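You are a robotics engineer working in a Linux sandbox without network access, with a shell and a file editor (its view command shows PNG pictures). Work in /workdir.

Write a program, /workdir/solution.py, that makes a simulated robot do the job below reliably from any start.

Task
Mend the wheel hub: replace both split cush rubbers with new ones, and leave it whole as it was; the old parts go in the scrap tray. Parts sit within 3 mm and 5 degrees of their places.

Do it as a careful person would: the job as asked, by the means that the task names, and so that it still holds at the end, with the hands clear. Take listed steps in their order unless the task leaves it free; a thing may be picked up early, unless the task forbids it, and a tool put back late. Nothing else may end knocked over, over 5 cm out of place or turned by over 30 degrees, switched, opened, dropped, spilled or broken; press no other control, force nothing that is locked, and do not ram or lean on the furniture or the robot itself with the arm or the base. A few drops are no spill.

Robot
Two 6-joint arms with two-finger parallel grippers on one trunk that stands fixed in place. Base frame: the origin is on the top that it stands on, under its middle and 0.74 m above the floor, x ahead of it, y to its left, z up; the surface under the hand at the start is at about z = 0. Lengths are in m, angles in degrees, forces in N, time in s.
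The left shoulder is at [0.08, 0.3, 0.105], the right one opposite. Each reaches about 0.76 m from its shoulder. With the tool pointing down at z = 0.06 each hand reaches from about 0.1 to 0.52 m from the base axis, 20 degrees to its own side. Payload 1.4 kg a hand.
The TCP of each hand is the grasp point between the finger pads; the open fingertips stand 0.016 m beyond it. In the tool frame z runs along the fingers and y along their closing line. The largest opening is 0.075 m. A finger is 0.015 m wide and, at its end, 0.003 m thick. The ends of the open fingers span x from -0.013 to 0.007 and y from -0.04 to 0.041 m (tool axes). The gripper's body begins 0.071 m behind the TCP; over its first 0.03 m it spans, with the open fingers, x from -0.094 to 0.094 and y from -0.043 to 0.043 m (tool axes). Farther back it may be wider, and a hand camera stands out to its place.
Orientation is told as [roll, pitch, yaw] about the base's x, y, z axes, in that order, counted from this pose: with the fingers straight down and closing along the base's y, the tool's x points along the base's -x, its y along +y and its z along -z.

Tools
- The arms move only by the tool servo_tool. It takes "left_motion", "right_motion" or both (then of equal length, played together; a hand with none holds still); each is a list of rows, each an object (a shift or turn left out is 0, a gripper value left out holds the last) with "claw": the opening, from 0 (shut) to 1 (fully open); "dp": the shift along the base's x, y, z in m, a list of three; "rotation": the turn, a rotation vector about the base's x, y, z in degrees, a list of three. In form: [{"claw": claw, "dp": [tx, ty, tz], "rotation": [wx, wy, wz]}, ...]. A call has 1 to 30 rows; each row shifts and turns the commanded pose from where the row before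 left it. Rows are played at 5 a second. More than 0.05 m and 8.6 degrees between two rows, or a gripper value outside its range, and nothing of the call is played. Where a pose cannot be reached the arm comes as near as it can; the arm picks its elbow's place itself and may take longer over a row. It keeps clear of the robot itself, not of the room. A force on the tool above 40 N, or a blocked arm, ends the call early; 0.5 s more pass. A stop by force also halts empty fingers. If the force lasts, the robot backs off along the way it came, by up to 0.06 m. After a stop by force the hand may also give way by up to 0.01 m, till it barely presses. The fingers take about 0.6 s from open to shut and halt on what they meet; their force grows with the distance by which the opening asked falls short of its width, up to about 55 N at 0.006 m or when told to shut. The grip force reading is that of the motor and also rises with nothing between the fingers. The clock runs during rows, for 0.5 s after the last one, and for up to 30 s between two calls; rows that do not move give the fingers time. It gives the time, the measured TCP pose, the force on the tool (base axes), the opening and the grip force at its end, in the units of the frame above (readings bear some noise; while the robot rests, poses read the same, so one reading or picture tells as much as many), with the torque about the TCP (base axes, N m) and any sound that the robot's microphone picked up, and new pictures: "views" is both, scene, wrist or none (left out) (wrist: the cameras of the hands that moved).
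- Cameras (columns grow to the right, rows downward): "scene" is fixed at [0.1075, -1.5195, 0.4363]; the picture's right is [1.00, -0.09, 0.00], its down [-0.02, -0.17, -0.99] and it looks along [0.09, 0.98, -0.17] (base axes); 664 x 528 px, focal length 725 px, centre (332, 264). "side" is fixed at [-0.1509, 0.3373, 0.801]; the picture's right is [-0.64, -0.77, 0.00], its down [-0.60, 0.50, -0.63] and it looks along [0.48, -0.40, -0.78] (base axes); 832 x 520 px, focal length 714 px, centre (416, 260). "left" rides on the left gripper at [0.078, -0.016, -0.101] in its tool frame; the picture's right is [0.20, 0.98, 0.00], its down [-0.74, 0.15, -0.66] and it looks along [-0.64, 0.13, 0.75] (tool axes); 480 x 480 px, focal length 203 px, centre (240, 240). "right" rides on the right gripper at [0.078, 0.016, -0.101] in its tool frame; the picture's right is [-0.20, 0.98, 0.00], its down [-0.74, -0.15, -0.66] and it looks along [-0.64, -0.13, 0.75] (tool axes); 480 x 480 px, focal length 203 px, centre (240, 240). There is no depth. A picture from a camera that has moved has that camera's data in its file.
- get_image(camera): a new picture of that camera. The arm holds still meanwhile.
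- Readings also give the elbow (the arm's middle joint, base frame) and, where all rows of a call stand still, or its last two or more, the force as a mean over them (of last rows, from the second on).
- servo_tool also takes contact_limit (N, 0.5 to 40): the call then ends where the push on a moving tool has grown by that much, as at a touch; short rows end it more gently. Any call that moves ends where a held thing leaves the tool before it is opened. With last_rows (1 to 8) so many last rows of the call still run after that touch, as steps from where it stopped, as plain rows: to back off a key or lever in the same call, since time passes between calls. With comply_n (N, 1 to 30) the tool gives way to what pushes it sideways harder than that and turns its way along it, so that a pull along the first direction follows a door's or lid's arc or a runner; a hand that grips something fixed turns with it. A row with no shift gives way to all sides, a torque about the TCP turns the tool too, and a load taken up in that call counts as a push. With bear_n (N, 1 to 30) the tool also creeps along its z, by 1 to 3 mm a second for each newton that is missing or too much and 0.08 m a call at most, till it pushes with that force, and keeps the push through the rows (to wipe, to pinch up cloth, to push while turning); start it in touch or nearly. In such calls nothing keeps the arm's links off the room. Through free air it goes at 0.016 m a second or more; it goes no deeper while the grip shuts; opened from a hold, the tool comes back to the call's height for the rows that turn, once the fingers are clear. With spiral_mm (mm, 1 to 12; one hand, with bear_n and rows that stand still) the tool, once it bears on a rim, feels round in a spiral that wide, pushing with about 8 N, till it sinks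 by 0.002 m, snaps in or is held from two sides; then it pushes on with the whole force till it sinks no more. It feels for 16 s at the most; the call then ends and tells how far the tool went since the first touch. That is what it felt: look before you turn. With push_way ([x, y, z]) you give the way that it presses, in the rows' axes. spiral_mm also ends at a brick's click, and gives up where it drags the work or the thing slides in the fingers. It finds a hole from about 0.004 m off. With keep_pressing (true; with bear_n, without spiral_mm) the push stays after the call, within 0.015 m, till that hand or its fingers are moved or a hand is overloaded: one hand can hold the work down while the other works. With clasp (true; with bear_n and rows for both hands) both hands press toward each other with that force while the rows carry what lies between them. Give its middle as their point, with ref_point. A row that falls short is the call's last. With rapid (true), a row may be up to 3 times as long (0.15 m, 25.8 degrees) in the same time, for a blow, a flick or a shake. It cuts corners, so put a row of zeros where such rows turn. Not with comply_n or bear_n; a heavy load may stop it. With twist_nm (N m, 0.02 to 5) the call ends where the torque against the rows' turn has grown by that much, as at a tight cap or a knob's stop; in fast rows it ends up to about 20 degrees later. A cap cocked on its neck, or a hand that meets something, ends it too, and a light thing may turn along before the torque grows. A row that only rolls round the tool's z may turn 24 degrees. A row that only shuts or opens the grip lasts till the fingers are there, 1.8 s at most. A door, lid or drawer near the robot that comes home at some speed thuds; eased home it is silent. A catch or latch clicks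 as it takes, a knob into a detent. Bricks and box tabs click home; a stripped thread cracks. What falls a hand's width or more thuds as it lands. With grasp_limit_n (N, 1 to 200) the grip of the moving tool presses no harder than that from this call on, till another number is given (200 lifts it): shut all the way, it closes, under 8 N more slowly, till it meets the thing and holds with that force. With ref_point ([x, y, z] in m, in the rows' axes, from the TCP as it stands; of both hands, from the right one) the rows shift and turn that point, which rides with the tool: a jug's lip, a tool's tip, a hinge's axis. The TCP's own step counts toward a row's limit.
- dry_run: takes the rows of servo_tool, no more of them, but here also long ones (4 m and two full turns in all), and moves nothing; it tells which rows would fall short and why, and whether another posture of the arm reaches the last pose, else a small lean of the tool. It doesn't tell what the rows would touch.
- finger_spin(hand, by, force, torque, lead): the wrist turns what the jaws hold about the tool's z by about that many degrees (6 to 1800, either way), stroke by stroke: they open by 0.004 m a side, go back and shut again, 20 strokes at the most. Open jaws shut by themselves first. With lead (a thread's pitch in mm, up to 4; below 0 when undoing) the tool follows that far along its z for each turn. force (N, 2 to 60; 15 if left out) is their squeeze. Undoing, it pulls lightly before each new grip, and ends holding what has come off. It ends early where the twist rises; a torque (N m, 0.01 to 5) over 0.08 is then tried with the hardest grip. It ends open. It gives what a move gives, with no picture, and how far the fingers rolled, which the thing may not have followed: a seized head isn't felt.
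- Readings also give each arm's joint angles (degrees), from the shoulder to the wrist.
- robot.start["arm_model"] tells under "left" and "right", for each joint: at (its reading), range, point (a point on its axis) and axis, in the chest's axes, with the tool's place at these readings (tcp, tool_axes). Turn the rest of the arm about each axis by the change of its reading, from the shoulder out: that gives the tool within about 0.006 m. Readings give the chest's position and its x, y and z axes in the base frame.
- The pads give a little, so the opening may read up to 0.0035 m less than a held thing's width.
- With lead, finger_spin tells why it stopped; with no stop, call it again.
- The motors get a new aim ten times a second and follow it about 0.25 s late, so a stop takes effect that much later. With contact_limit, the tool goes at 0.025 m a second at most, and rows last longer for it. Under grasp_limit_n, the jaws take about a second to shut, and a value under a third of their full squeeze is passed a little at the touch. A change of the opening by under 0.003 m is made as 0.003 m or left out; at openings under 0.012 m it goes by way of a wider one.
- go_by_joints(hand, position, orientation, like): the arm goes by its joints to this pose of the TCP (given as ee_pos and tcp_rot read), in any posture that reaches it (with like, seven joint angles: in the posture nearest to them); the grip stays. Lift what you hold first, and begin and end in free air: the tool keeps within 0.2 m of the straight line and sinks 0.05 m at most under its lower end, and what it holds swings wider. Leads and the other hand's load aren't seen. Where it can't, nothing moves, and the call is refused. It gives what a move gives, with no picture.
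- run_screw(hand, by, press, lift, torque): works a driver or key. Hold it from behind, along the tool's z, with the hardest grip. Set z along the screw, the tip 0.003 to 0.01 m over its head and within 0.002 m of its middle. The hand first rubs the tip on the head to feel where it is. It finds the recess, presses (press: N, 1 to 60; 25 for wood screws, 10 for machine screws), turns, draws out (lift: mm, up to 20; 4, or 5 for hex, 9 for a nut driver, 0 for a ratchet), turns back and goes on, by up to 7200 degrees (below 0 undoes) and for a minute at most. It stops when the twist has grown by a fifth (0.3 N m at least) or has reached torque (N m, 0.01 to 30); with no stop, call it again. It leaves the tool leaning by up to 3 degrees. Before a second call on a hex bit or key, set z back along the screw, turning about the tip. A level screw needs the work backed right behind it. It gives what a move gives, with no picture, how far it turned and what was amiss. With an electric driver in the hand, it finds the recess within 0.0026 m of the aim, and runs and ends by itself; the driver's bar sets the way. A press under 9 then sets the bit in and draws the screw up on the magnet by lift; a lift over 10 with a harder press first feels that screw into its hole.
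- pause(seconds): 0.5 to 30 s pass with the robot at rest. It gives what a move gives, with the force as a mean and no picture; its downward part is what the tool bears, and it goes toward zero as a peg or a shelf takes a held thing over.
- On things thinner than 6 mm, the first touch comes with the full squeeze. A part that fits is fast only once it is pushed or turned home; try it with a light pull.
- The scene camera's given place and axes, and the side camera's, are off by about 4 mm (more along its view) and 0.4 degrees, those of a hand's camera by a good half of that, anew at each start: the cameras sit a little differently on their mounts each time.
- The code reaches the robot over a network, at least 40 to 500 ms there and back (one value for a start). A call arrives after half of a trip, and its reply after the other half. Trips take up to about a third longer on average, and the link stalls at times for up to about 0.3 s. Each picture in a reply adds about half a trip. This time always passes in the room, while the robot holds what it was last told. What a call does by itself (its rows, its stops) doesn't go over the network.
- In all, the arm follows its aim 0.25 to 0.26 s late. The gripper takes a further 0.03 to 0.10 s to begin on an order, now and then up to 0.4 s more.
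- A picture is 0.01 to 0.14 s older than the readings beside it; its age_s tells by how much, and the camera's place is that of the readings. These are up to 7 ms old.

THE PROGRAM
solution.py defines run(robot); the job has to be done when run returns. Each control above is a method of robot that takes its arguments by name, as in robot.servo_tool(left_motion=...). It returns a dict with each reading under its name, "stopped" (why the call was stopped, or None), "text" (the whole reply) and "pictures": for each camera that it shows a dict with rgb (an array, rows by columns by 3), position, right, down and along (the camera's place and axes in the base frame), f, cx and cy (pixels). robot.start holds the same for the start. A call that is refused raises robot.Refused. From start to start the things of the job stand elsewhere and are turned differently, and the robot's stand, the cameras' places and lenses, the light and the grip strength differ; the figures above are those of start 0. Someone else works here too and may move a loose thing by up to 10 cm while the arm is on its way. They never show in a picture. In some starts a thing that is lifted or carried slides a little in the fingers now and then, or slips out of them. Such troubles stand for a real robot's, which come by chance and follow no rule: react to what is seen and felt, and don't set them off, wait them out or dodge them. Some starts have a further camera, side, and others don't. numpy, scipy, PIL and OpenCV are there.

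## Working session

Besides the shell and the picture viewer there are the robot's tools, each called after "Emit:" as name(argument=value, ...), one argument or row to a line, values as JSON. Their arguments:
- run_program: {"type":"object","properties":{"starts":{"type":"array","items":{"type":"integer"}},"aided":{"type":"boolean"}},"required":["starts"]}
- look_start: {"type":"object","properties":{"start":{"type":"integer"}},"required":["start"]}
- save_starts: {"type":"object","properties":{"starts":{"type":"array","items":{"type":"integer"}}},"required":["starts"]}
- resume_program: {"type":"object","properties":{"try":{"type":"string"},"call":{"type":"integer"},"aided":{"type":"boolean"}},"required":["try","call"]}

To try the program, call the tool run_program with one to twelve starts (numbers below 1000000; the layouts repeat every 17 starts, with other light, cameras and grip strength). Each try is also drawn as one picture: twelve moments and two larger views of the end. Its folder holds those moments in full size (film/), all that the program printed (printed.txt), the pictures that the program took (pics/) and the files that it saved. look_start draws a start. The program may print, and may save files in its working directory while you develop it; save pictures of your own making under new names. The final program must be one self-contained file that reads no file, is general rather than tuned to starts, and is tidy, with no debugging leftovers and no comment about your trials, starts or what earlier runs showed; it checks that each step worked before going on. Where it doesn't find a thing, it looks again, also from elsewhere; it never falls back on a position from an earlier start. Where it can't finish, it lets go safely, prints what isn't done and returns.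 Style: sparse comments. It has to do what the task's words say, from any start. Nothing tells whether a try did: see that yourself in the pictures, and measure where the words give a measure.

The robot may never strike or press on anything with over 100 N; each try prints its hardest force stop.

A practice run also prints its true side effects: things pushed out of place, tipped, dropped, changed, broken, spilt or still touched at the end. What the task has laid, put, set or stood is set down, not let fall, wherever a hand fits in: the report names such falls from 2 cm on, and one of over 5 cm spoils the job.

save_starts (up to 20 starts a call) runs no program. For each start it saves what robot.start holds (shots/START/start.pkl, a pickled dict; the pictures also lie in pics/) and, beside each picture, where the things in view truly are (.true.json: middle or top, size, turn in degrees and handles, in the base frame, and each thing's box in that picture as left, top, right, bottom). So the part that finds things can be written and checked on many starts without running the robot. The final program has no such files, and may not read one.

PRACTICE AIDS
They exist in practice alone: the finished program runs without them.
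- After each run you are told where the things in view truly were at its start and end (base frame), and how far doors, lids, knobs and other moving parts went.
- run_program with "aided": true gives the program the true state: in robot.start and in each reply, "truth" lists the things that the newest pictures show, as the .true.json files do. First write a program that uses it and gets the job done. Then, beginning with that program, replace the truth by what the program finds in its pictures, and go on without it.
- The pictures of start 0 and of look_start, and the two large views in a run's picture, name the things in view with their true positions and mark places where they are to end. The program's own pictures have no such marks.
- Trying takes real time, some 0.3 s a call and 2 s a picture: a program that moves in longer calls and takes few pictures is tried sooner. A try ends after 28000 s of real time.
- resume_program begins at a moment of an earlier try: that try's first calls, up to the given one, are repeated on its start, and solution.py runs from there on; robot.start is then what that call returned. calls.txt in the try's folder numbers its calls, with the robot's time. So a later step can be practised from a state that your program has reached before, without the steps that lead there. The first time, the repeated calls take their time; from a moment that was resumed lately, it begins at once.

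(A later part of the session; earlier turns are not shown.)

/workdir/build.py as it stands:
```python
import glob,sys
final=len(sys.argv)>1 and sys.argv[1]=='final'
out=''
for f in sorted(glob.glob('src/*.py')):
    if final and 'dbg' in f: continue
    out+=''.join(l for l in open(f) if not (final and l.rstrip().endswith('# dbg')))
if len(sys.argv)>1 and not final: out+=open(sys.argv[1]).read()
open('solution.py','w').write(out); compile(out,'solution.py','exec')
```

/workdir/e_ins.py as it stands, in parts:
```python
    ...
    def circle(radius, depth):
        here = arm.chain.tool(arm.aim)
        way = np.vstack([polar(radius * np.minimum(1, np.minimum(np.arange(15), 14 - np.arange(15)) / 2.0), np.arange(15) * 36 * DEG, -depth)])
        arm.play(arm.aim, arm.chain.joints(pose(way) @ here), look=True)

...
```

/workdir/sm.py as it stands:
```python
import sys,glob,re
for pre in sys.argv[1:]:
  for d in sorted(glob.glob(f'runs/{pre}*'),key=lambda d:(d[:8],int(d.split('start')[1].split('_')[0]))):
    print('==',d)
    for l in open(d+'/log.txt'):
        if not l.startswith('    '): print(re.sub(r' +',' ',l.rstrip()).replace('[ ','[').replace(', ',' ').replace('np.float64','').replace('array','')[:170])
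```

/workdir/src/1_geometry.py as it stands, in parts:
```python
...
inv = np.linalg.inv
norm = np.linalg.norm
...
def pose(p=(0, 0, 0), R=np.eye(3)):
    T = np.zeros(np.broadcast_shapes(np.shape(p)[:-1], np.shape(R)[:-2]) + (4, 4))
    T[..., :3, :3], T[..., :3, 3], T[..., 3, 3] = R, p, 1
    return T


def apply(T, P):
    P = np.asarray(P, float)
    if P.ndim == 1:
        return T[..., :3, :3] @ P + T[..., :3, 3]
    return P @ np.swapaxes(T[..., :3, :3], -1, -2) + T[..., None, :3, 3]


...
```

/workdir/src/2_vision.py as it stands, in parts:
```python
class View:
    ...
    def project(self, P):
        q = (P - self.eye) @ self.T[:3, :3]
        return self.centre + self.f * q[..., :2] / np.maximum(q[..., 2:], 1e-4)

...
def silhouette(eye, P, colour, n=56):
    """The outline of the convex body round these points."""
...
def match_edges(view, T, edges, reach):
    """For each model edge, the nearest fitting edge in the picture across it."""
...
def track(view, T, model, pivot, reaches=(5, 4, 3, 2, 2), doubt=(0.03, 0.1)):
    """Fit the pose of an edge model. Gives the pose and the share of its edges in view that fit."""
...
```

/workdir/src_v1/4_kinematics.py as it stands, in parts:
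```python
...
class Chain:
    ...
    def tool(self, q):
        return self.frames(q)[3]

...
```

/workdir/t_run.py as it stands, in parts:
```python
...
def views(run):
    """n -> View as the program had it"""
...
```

Emit:
run_program(
  starts=[8,3],
  aided=true,
)

```text
start 8: the program ran to its end; ended at 311 s after 131 calls; force stops 1, the hardest at 43 N; side effects: none; picture: runs/015_start8/film.png
truly, at the start (base frame, m): cush rubber middle [0.007, 0.42, 0.014], turned -30.0 degrees; cush rubber middle [0.33, 0.322, 0.014], turned 177.0 degrees; cush rubber middle [0.274, 0.156, 0.062], turned -90.0 degrees; sprocket carrier middle [0.26, 0.2, 0.082], turned -90.0 degrees; axle spacer middle [0.26, 0.2, 0.112], turned -90.0 degrees; split cush rubber middle [0.223, 0.173, 0.062], turned -90.0 degrees; scrap tray top [0.21, 0.519, 0.004], turned -22.0 degrees; ribbed board middle [0.365, -0.28, 0.007], turned -90.0 degrees; cork friction plate middle [0.365, -0.36, 0.016], turned -38.0 degrees; wheel hub leaflet middle [0.541, 0.231, 0.133], turned -91.0 degrees; cork friction plate middle [0.365, -0.2, 0.016], turned -12.0 degrees; wheel hub middle [0.26, 0.2, 0.033], turned -90.0 degrees; ribbed board middle [0.205, -0.28, 0.007], turned -90.0 degrees; cork friction plate middle [0.205, -0.36, 0.016], turned -90.0 degrees; parts board middle [0.38, -0.55, 0.011], turned -90.0 degrees; clutch leaflet middle [0.555, -0.55, 0.133], turned -90.0 degrees
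truly, at the end (base frame, m): cush rubber middle [0.311, 0.196, 0.062], turned -90.0 degrees; cush rubber middle [0.228, 0.168, 0.062], turned 140.0 degrees; cush rubber middle [0.228, 0.223, 0.062], turned -90.0 degrees; cush rubber middle [0.279, 0.24, 0.063], turned 146.0 degrees; cush rubber middle [0.28, 0.152, 0.062], turned -90.0 degrees; sprocket carrier middle [0.172, 0.011, 0.026], turned -128.0 degrees; axle spacer middle [0.172, 0.011, 0.056], turned -128.0 degrees; split cush rubber middle [0.237, 0.509, 0.018], turned -90.0 degrees; split cush rubber middle [0.172, 0.535, 0.018], turned -73.0 degrees; wheel hub middle [0.265, 0.196, 0.033], turned -90.0 degrees; cork friction plate middle [0.205, -0.36, 0.016], turned -90.0 degrees; ribbed board middle [0.205, -0.28, 0.007], turned -90.0 degrees; cork friction plate middle [0.365, -0.36, 0.016], turned -38.0 degrees; ribbed board middle [0.365, -0.28, 0.007], turned -90.0 degrees; parts board middle [0.38, -0.55, 0.011], turned -90.0 degrees; cork friction plate middle [0.205, -0.2, 0.016], turned -64.0 degrees
!!  self.dump(arm) if arm.load.kind == "split" else self.insert(arm)
                                                           ~~~~~~~~~~~^^^^^
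  File "solution.py", line 1637, in insert
    raise Stuck("end")
<run_path>.Stuck: end

start 3: the program ran to its end; ended at 302 s after 136 calls; force stops 0; side effects: none; picture: runs/015_start3/film.png
truly, at the start (base frame, m): cush rubber middle [0.075, 0.091, 0.014], turned -122.0 degrees; cush rubber middle [0.189, 0.14, 0.014], turned 139.0 degrees; cush rubber middle [0.324, -0.044, 0.062], turned -90.0 degrees; sprocket carrier middle [0.31, 0.0, 0.082], turned -90.0 degrees; axle spacer middle [0.31, 0.0, 0.112], turned -90.0 degrees; split cush rubber middle [0.273, -0.027, 0.062], turned -90.0 degrees; scrap tray top [0.36, 0.22, 0.004], turned -90.0 degrees; scrap tray middle [0.36, 0.22, 0.015], turned -90.0 degrees; cork friction plate middle [0.415, -0.4, 0.016], turned -12.0 degrees; cork friction plate middle [0.255, -0.4, 0.016], turned -64.0 degrees; ribbed board middle [0.415, -0.48, 0.007], turned -90.0 degrees; ribbed board middle [0.255, -0.48, 0.007], turned -90.0 degrees; cork friction plate middle [0.415, -0.56, 0.016], turned -38.0 degrees; wheel hub middle [0.31, 0.0, 0.033], turned -90.0 degrees; wheel hub leaflet middle [0.542, -0.001, 0.133], turned -88.0 degrees
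truly, at the end (base frame, m): cush rubber middle [0.349, -0.004, 0.062], turned -90.0 degrees; cush rubber middle [0.266, -0.03, 0.062], turned -165.0 degrees; cush rubber middle [0.266, 0.023, 0.062], turned -90.0 degrees; cush rubber middle [0.317, 0.04, 0.062], turned 70.0 degrees; cush rubber middle [0.317, -0.048, 0.062], turned -90.0 degrees; sprocket carrier middle [0.248, -0.195, 0.026], turned -99.0 degrees; axle spacer middle [0.248, -0.195, 0.056], turned -99.0 degrees; split cush rubber middle [0.36, 0.191, 0.018], turned -90.0 degrees; split cush rubber middle [0.36, 0.259, 0.018], turned -20.0 degrees; scrap tray top [0.36, 0.22, 0.004], turned -90.0 degrees; wheel hub middle [0.303, -0.004, 0.033], turned -90.0 degrees; scrap tray middle [0.36, 0.22, 0.015], turned -90.0 degrees; wheel hub leaflet middle [0.542, -0.001, 0.133], turned -88.0 degrees; cork friction plate middle [0.255, -0.4, 0.016], turned -64.0 degrees; cork friction plate middle [0.415, -0.4, 0.016], turned -12.0 degrees
!!  self.dump(arm) if arm.load.kind == "split" else self.insert(arm)
                                                           ~~~~~~~~~~~^^^^^
  File "solution.py", line 1637, in insert
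    raise Stuck("end")
<run_path>.Stuck: end
```

```bash
cd /workdir && python3 sm.py 015 | grep -v "in tray\|wall\|grasp\|park\|lift \[\|take\|pockets" | sed 's/^ //; s/tilt /t/' | tr '\n' '|' | sed 's/|==/\n==/g'; echo; grep -h " held" runs/015_*/log.txt | awk 'NR%9==0' | cut -c1-80
```

```text
== runs/015_start3|pull [-5.9 -7.3 -4.4 -2.4]|pull [-5.7 -12.6 -13.3 -13.4]|hover 59 [-1.4 -0.5 45.9] z 46 t1 1.9|24 60 [-0.5 0.4 23. ] z 23 t0 -1.1
== want 2.2 0|up 61 [2.9 1.2 20.3] z 19 t0 -0.2|up 62 [2.5 0.4 15.7] z 15 t0 0.8|down 63 [1.8 0.3 13.1] z 13 t1 4.8|circle 64 [1.6 -0.2 12.8] z 12 t0 2.5|lift 65 [1.4 0. 24. ] z 24 t0 -2.0
== want -2.2 0|up 66 [-1.2 0.4 17.1] z 17 t0 0.9|up 67 [-3.4 0.1 18. ] z 18 t0 -0.9|up 68 [-3. -0.3 17.1] z 17 t0 0.3|up 69 [-2.6 0.2 16.6] z 16 t0 0.3|down 70 [0.6 -3. 12.7] z 12 t1 1.2|circle 71 [0.7 0.6 11.6] z 11 t1 -0.9|lift 72 [0.3 1.4 24.3] z 24 t1 -0.6
== want 3.2 0|up 73 [3.8 -2.2 19. ] z 18 t1 0.9|up 74 [2.6 0.7 17.7] z 16 t1 1.0|up 75 [3. -0.4 16.4] z 15 t1 0.4|down 76 [2.1 -0.3 13.1] z 13 t1 6.1|circle 77 [0.7 2.4 12.5] z 12 t1 1.1|lift 78 [1. 0.4 23. ] z 22 t0 -2.7
== want 0 0|up 79 [3. -2.9 17.6] z 17 t0 0.2|up 80 [-1.7 2.8 18.5] z 18 t0 0.8|up 81 [-0.6 -0.2 16.6] z 16 t0 0.3|up 82 [-0.7 -0.1 17.1] z 17 t0 1.2|down 83 [1.1 1. 13.3] z 12 t0 0.5|push 84 [0.8 -0.3 6.6] z 6 t1 3.7|push 85 [0.5 -0.2 2.5] z 2 t1 11.6|push 86 [0.9 -0.3 1.2] z 0 t1 16.8|push 87 [1.1 -0.4 1.4] z 0 t2 21.9|push 88 [0.8 -0.3 0.9] z 0 t2 25.7|push 89 [0.7 -0.3 0.9] z 0 t2 27.2|ease 90 [0.8 -0.2 1. ] z 0 t1 8.6|seat error 0.2|hover 100 [-5.4 -2. 44.6] z 44 t0 0.6|24 101 [-2.4 1.1 24.4] z 24 t1 -0.7
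== want 0 2.5|up 102 [2.4 4.4 18.5] z 18 t1 0.1|up 103 [2.5 3.7 16.7] z 17 t1 1.5|up 104 [-1.7 0.5 19.3] z 19 t1 1.1|up 105 [-1.3 1.6 16.7] z 17 t1 -0.2|down 106 [-0.4 1.2 12.4] z 12 t1 3.2|circle 107 [0.4 1.7 10.5] z 10 t1 3.2|lift 108 [0.2 2.8 21.4] z 21 t1 -1.7
== want 0 -4|up 109 [0.7 -4.3 19.8] z 19 t1 0.2|up 110 [-0.6 -4. 17.4] z 17 t1 0.5|up 111 [-0.2 -4.8 16.5] z 16 t1 1.7|up 112 [-0.6 -4.1 18.9] z 19 t1 -1.3|down 113 [0.4 -3.6 12.5] z 12 t1 4.8|circle 114 [0.1 -2.1 10.1] z 10 t1 0.6|lift 115 [0.3 -2.7 23. ] z 23 t1 0.2
== want -3.2 0|up 116 [-2.4 -0.3 19. ] z 19 t1 0.4|up 117 [-3.1 -1.2 16.6] z 16 t1 -1.0|up 118 [-3.3 -0.1 18.1] z 18 t1 1.3|down 119 [-3.4 0.2 14.1] z 14 t1 8.3|circle 120 [-3.4 0.1 14.3] z 14 t1 10.3|lift 121 [-3.4 2.1 22.9] z 22 t1 -1.6
== want 0 0|up 122 [-0.7 -1.9 17.5] z 17 t1 0.7|up 123 [0.5 0.9 19.2] z 19 t1 0.3|up 124 [2.5 -1.8 16.8] z 16 t1 -0.8|up 125 [-0.8 1.2 17.7] z 17 t1 1.0|down 126 [1.1 1.6 12.8] z 11 t1 3.3|push 127 [-0.9 1.2 5.7] z 6 t1 9.1|push 128 [0.1 1.7 0.8] z 0 t1 13.3|push 129 [0.1 1.7 0.7] z 0 t1 18.7|push 130 [0. 1.5 0.8] z 0 t2 22.8|push 131 [-0.1 1.5 0.7] z 0 t2 24.5|push 132 [0. 1.5 0.9] z 0 t2 27.0|ease 133 [0.3 1.8 0.8] z 0 t2 4.7|seat error 0.4|!! self.dump(arm) if arm.load.kind == "split" else self.insert(arm)|File "solution.py" line 1637 in insert|<run_path>.Stuck: end|
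== runs/015_start8|pull [-12.8 -13.2 -12.4 -13.6]|pull [-10.3 -12.9 -13.2 -12.6]|hover 64 [-1.3 -1.1 46.2] z 47 t1 0.8|24 65 [0.7 -0.7 23.5] z 25 t1 0.1
== want 2.2 0|up 66 [2.1 0.4 18.4] z 19 t1 0.1|down 67 [1.2 0.5 11.4] z 13 t1 -1.4|circle 68 [0.3 0.4 11.8] z 12 t1 2.8|lift 69 [0.3 0.1 23.1] z 25 t1 -2.3
== want -2.2 0|up 70 [-0.6 0.2 18.3] z 20 t1 0.2|up 71 [-2.7 -0.2 17.6] z 19 t1 0.2|down 72 [-0.4 -2.8 11.2] z 13 t1 0.2|circle 73 [-0.4 4. 11.2] z 12 t0 -2.1|lift 74 [-3.9 1.3 22.6] z 24 t0 -1.9
== want 3.2 0|up 75 [4.2 -0.4 18.5] z 20 t0 0.2|up 76 [4.3 -0.3 17.7] z 19 t0 1.2|up 77 [3.7 -0.5 19. ] z 20 t0 0.8|up 78 [3.3 -0. 17.1] z 18 t0 1.4|down 79 [2.4 0.2 12.5] z 14 t0 8.2|circle 80 [2.7 0.3 12.5] z 14 t0 10.3|lift 81 [1.3 -0.4 21. ] z 22 t0 -1.3
== want 0 0|up 82 [0.7 -0.2 19.9] z 21 t0 0.2|up 83 [2.9 1.8 16.9] z 18 t1 0.1|up 84 [-2.3 -1.2 17.7] z 19 t0 0.1|up 85 [-0.2 -0.5 18.1] z 19 t0 -0.2|down 86 [0.5 -0.9 12.1] z 12 t0 0.6|push 87 [-0.4 -0.1 5.8] z 7 t0 12.3|push 88 [0. 0.4 -0.6] z 1 t0 15.5|ease 89 [-0.2 0.3 -1.1] z 1 t0 1.8|seat error -0.5|note 95 stopped in row 3 (left hand): the arm was blocked; the commanded pose is now the measured one None|note 96 stopped in row 2 (left hand): the arm was blocked; the commanded pose is now the measured one None|hover 99 [0.2 -0.4 45.8] z 47 t0 0.5|24 100 [1. 0.6 25.2] z 27 t1 0.3
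== want 0 2.5|up 101 [0.4 3.3 17.1] z 18 t1 1.1|up 102 [-1. 2.7 17. ] z 18 t1 -0.4|up 103 [3. 2.5 17.2] z 19 t1 0.9|up 104 [-3.1 2.3 17.7] z 19 t1 1.3|down 105 [0.2 3.1 11.2] z 13 t1 0.5|circle 106 [-0.3 3.7 10.9] z 12 t1 0.8|lift 107 [-3.3 2.2 22.8] z 24 t1 -0.4
== want 0 -4|up 108 [0.2 -4.2 19.1] z 21 t1 0.4|down 109 [0.8 -4.3 12.5] z 14 t1 7.4|circle 110 [1. -4.2 12.6] z 14 t1 7.1|lift 111 [-0.7 -4.9 22.6] z 24 t1 -1.5
== want -3.2 0|up 112 [-2. -0.6 18.8] z 20 t1 0.7|up 113 [-3.2 0.1 17.4] z 19 t1 0.3|down 114 [-0.5 -3.2 11.6] z 13 t1 1.9|circle 115 [-0.7 -3. 10.9] z 12 t1 1.9|lift 116 [-4. 0.6 22. ] z 23 t1 -1.7
== want 0 0|up 117 [0.9 -0. 19. ] z 20 t1 1.0|up 118 [4. 1.1 17.9] z 19 t1 0.4|up 119 [-3.8 -1.1 17.2] z 18 t1 0.1|up 120 [0.5 -0.9 17.6] z 19 t1 0.4|down 121 [0.9 -1. 11.8] z 13 t1 0.8|push 122 [0.7 -0.8 11.6] z 12 t1 24.2|note 123 stopped in row 4 (left hand): the force on the tool passed its limit at 43 N (the readings are from after the stop); the commanded pose is now the measured one |note 124 stopped in row 4 (left hand): the force on the tool passed its limit at 43 N (the readings are from after the stop); the commanded pose is now the measured one |push 125 [-0.8 -0.7 7.9] z 10 t1 9.3|push 126 [-0.3 -1.1 2.8] z 4 t2 17.0|push 127 [-0.6 -1. -0.9] z 0 t2 21.4|ease 128 [-0.6 -1. -0.9] z 0 t2 17.6|seat error -0.5|!! self.dump(arm) if arm.load.kind == "split" else self.insert(arm)|File "solution.py" line 1637 in insert|<run_path>.Stuck: end||
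      held 0.56 [ 1.4  0.7 18.7] [ 0.9 -0.5 19. ]
      held 0.57 [ 0.9  0.6 18.9] [ 0.9 -0.5 19. ]
      held 0.59 [ 0.9  0.7 19.1] [ 0.9 -0.5 19. ]
      held 0.5 [ 0.6  1.  18.9] [ 0.9 -0.5 19. ]
      held 0.38 [ 1.4 -0.6 19.2] [ 0.4 -1.8 19.4]
      held 0.56 [ 1.4 -0.4 19.4] [ 0.4 -1.8 19.4]
      held 0.49 [ 3.1 -1.6 18.9] [ 0.4 -1.8 19.4]
      held 0.38 [ 1.  -0.7 19.4] [ 0.4 -1.8 19.4]
      held 0.55 [-0.9  0.2 19.4] [-0.5 -0.4 19.4]
      held 0.66 [-0.8  0.3 19.4] [-0.5 -0.4 19.4]
      held 0.62 [-0.4 -0.1 19.2] [-0.5 -0.4 19.4]
      held 0.56 [-0.5  0.7 20. ] [ 0.2  0.5 20.3]
      held 0.67 [-0.9  0.4 20.6] [ 0.2  0.5 20.3]
      held 0.62 [-0.7  0.6 20.4] [ 0.2  0.5 20.3]
```

```bash
cd /workdir && cat > crop.py <<'EOF'
import sys,numpy as np,cv2,util,t_run,solution as S
def crop(run,ns,k=8,half=40,gain=0.6,out='v/a.png',cols=4,over=None):
    V=t_run.views(run); ims=[]
    for n in ns:
        v=V[n]; c=v.project(S.apply(v.tool,np.array([[0,0,.02]])))[0].round().astype(int)
        im=np.asarray(v.picture['rgb'])[c[1]-half:c[1]+half,c[0]-half:c[0]+half]
        im=cv2.resize((255*(im/255)**gain).astype(np.uint8),None,fx=k,fy=k,interpolation=cv2.INTER_CUBIC)
        if over:
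            for P in over(v,n):
                for u in (v.project(P)-(c-half)+.5)*k-.5: cv2.circle(im,(int(round(u[0])),int(round(u[1]))),1,(255,0,255),-1)
        ims.append(im)
    while len(ims)%cols: ims.append(0*ims[0])
    util.sv(np.vstack([np.hstack(ims[i:i+cols]) for i in range(0,len(ims),cols)]),out)
EOF
python3 -c "
import crop,glob,re
print(sorted(glob.glob('runs/015_start8/o0[56]*')))
crop.crop('runs/015_start8',[63,64,66,72,73,79,122,127],k=5,half=38)"
```

```text
['runs/015_start8/o052_left.jpg', 'runs/015_start8/o053_left.jpg', 'runs/015_start8/o058_left.jpg', 'runs/015_start8/o059_left.jpg', 'runs/015_start8/o060_left.jpg', 'runs/015_start8/o063_left.jpg', 'runs/015_start8/o064_left.jpg', 'runs/015_start8/o065_left.jpg', 'runs/015_start8/o066_left.jpg', 'runs/015_start8/o067_left.jpg', 'runs/015_start8/o068_left.jpg', 'runs/015_start8/o069_left.jpg']
```

View /workdir/v/a.png

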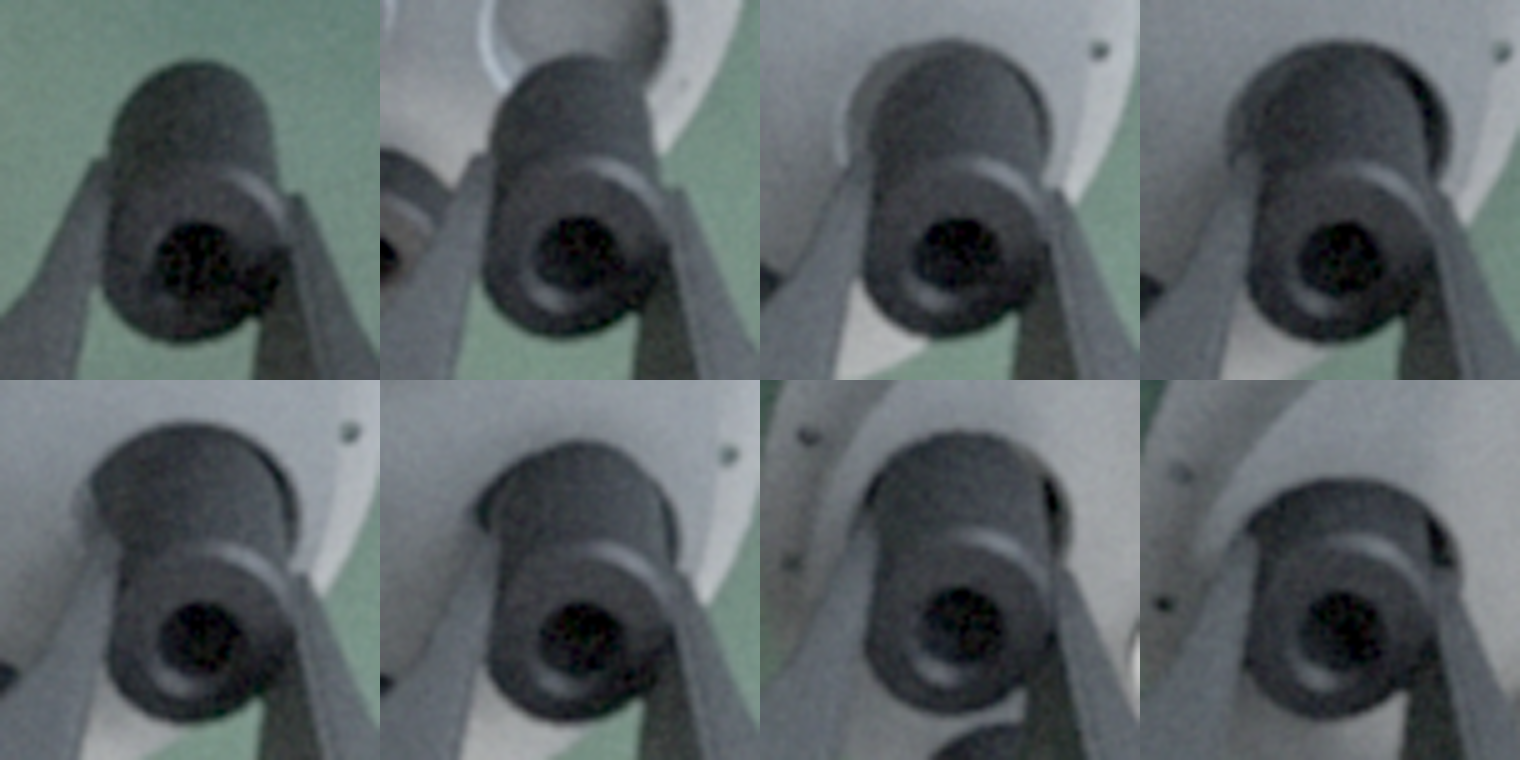

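```bash
cd /workdir && python3 build.py && cat > t_sq2.py <<'EOF'
import sys,glob,numpy as np, solution as S, t_run
S.say=lambda *a:None
for run in sorted(r for p in sys.argv[1:] for r in glob.glob(f'runs/{p}*')):
    for n,v in t_run.views(run).items():
        held=[t for t in v.truth or [] if t['name']=='cush rubber' and S.norm(t['centre']-v.tool[:3,3])<.04 and t['centre'][2]>.06 and v.width<.03]
        if not held or .0605<held[0]['centre'][2]<.0645 or .075<held[0]['centre'][2]<.1: continue
        if v.width>.025 and '015' not in run and n%3: continue
        res=[]
        for sx in (.98,1,1.02,1.04,1.06,1.08):
            P=S.RUBBER*(sx,(v.width+.0007)/.0295,1)
            G=v.tool@S.pose((0,0,.0195+.014),S.DOWN)
            T,q=S.track(v,G,lambda e:S.silhouette(e,P,S.DARKER,120),S.MIDDLE,(6,4,3,2,2),(.005,.005,.005,.002,.002,.002))
            E=S.silhouette(S.apply(S.inv(T),v.eye),P,S.DARKER,120); goal,nm,w,seen=S.match_edges(v,T,E,2)
            err=((goal-v.project(S.apply(T,E[:,:3])))*nm).sum(1); ok=(w>.5)&(abs(err)<1.2)
            res.append(f"{q:.2f}/{err[ok].std():.2f}/{S.apply(S.inv(v.tool)@T,S.MIDDLE)[2]*1000:.1f}")
        print(run[5:],n,v.width,held[0]['centre'][2],*res)
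EOF
python3 t_sq2.py 015 013_start3 014_start9
```

```text
013_start3 69 0.0273 0.075 0.80/0.32/19.1 0.81/0.35/20.4 0.80/0.35/21.6 0.77/0.37/22.9 0.75/0.35/24.2 0.75/0.41/25.5
013_start3 75 0.0273 0.075 0.95/0.32/16.2 0.91/0.38/17.5 0.86/0.37/18.7 0.86/0.40/19.9 0.80/0.46/21.3 0.76/0.47/22.7
013_start3 81 0.0273 0.072 0.76/0.40/16.5 0.72/0.39/17.8 0.69/0.39/19.0 0.67/0.44/20.2 0.68/0.49/21.5 0.65/0.52/22.5
013_start3 84 0.0254 0.068 0.55/0.52/17.2 0.53/0.50/18.6 0.52/0.46/20.2 0.50/0.49/21.6 0.49/0.53/23.0 0.49/0.52/24.3
013_start3 96 0.0273 0.114 0.89/0.25/21.8 0.90/0.24/22.8 0.91/0.23/23.9 0.91/0.29/24.9 0.90/0.37/25.9 0.88/0.43/27.0
014_start9 60 0.0276 0.07 0.68/0.35/22.9 0.68/0.35/24.2 0.67/0.38/25.4 0.66/0.39/26.5 0.64/0.44/27.6 0.63/0.50/28.9
015_start3 58 0.0238 0.074 0.97/0.19/18.3 0.97/0.21/19.5 0.97/0.24/20.7 0.97/0.31/21.9 0.96/0.39/23.0 0.94/0.45/24.2
015_start3 59 0.0238 0.108 0.92/0.18/18.9 0.90/0.21/20.1 0.90/0.28/21.4 0.89/0.35/22.6 0.88/0.39/23.9 0.79/0.45/25.2
015_start3 63 0.0238 0.075 0.62/0.33/18.1 0.62/0.34/19.5 0.61/0.34/20.7 0.61/0.38/22.0 0.61/0.42/23.3 0.60/0.41/24.6
015_start3 64 0.0238 0.074 0.59/0.36/17.6 0.58/0.36/18.9 0.56/0.41/20.3 0.59/0.37/21.6 0.64/0.39/23.1 0.62/0.42/24.6
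015_start3 70 0.0238 0.074 0.63/0.38/11.8 0.61/0.37/13.1 0.61/0.39/14.5 0.59/0.36/15.8 0.58/0.39/17.1 0.56/0.40/18.5
015_start3 71 0.0238 0.073 0.60/0.38/17.3 0.60/0.33/18.6 0.60/0.36/20.0 0.58/0.41/21.3 0.56/0.45/22.6 0.53/0.45/23.8
015_start3 76 0.0235 0.075 0.62/0.37/18.1 0.61/0.39/19.4 0.60/0.37/20.8 0.59/0.40/22.1 0.62/0.38/23.4 0.61/0.41/24.8
015_start3 77 0.0238 0.074 0.59/0.41/17.0 0.59/0.34/18.3 0.58/0.36/19.6 0.56/0.34/20.9 0.55/0.36/22.1 0.54/0.39/23.4
015_start3 83 0.0238 0.074 0.60/0.40/13.2 0.57/0.36/14.5 0.55/0.36/15.8 0.53/0.34/17.2 0.52/0.34/18.5 0.51/0.33/19.9
015_start3 84 0.0235 0.068 0.62/0.27/23.4 0.63/0.31/24.7 0.62/0.33/26.1 0.62/0.36/27.4 0.63/0.40/28.7 0.64/0.43/29.9
015_start3 99 0.0235 0.073 0.97/0.21/18.4 0.96/0.28/19.6 0.96/0.35/20.8 0.95/0.43/22.0 0.85/0.48/23.3 0.78/0.43/24.7
015_start3 100 0.0235 0.106 0.96/0.25/18.4 0.96/0.30/19.5 0.94/0.36/20.7 0.94/0.43/21.9 0.89/0.49/23.1 0.82/0.51/24.4
015_start3 106 0.0235 0.074 0.60/0.39/14.5 0.60/0.34/15.7 0.60/0.36/16.9 0.56/0.37/18.1 0.56/0.39/19.3 0.57/0.41/20.4
015_start3 107 0.0235 0.072 0.61/0.37/17.9 0.58/0.40/19.1 0.61/0.38/20.3 0.58/0.42/21.7 0.59/0.46/22.8 0.55/0.47/24.2
015_start3 113 0.0235 0.074 0.63/0.37/14.8 0.63/0.40/16.1 0.61/0.36/17.4 0.63/0.43/18.7 0.61/0.41/20.0 0.64/0.45/21.3
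015_start3 114 0.0235 0.072 0.56/0.38/18.7 0.56/0.33/20.1 0.55/0.38/21.5 0.52/0.37/22.9 0.52/0.40/24.2 0.50/0.38/25.5
015_start3 126 0.0235 0.073 0.61/0.38/15.3 0.60/0.30/16.6 0.58/0.33/17.8 0.58/0.33/19.1 0.58/0.39/20.3 0.55/0.42/21.5
015_start3 127 0.0235 0.068 0.59/0.35/22.0 0.57/0.36/23.3 0.58/0.34/24.6 0.58/0.37/25.9 0.55/0.39/27.1 0.54/0.42/28.4
015_start8 63 0.0227 0.072 0.91/0.14/18.1 0.91/0.20/19.2 0.91/0.27/20.3 0.91/0.32/21.4 0.87/0.39/22.6 0.83/0.41/23.8
015_start8 64 0.0227 0.109 0.89/0.16/18.3 0.88/0.18/19.3 0.87/0.24/20.4 0.84/0.30/21.4 0.83/0.36/22.4 0.80/0.44/23.6
015_start8 67 0.0227 0.075 0.59/0.32/18.3 0.57/0.34/19.5 0.57/0.27/20.8 0.57/0.29/22.1 0.55/0.27/23.4 0.55/0.31/24.6
015_start8 68 0.0227 0.074 0.56/0.33/15.1 0.56/0.31/16.3 0.55/0.27/17.6 0.55/0.30/18.8 0.54/0.32/20.0 0.55/0.31/21.3
015_start8 72 0.0227 0.075 0.51/0.38/11.4 0.52/0.37/12.6 0.52/0.30/13.9 0.55/0.34/15.1 0.53/0.35/16.3 0.52/0.31/17.6
015_start8 73 0.0224 0.074 0.54/0.36/13.0 0.52/0.32/14.2 0.52/0.35/15.5 0.50/0.37/16.7 0.49/0.33/18.1 0.48/0.36/19.2
015_start8 86 0.0224 0.074 0.52/0.32/15.3 0.52/0.33/16.5 0.52/0.36/17.8 0.51/0.33/19.1 0.49/0.35/20.4 0.48/0.33/21.6
015_start8 87 0.0224 0.069 0.57/0.30/22.7 0.57/0.32/24.0 0.56/0.33/25.3 0.54/0.37/26.6 0.56/0.41/27.9 0.54/0.42/29.1
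015_start8 97 0.0233 0.074 0.94/0.18/19.0 0.96/0.15/20.1 0.96/0.17/21.2 0.94/0.22/22.2 0.94/0.27/23.3 0.93/0.35/24.5
015_start8 99 0.0233 0.109 0.88/0.27/19.0 0.87/0.22/20.1 0.87/0.23/21.0 0.87/0.26/22.0 0.86/0.30/22.9 0.85/0.40/23.9
015_start8 105 0.0233 0.075 0.55/0.39/11.3 0.55/0.42/12.4 0.53/0.40/13.6 0.57/0.44/14.7 0.53/0.44/15.9 0.50/0.49/17.0
015_start8 106 0.0233 0.074 0.54/0.47/12.8 0.53/0.46/14.0 0.54/0.43/15.2 0.55/0.46/16.3 0.51/0.48/17.6 0.48/0.49/18.8
015_start8 114 0.0233 0.075 0.49/0.49/11.2 0.51/0.49/12.6 0.45/0.37/14.7 0.45/0.39/15.6 0.43/0.40/16.9 0.43/0.41/18.0
015_start8 115 0.0233 0.074 0.46/0.36/12.7 0.45/0.31/13.8 0.45/0.27/15.1 0.46/0.28/16.2 0.46/0.28/17.4 0.45/0.33/18.6
015_start8 121 0.0233 0.075 0.63/0.36/18.0 0.60/0.35/19.1 0.60/0.31/20.5 0.60/0.35/21.8 0.59/0.36/23.0 0.59/0.38/24.4
015_start8 122 0.0233 0.074 0.62/0.34/18.3 0.61/0.32/19.4 0.60/0.34/20.6 0.60/0.34/21.8 0.58/0.35/23.1 0.58/0.39/24.3
015_start8 125 0.0233 0.072 0.60/0.26/20.9 0.59/0.26/22.1 0.59/0.28/23.3 0.58/0.36/24.6 0.57/0.38/25.8 0.54/0.43/27.0
015_start8 126 0.0231 0.066 0.56/0.30/28.4 0.55/0.28/29.8 0.54/0.35/31.1 0.54/0.34/32.4 0.41/0.37/29.4 0.36/0.33/23.1
```

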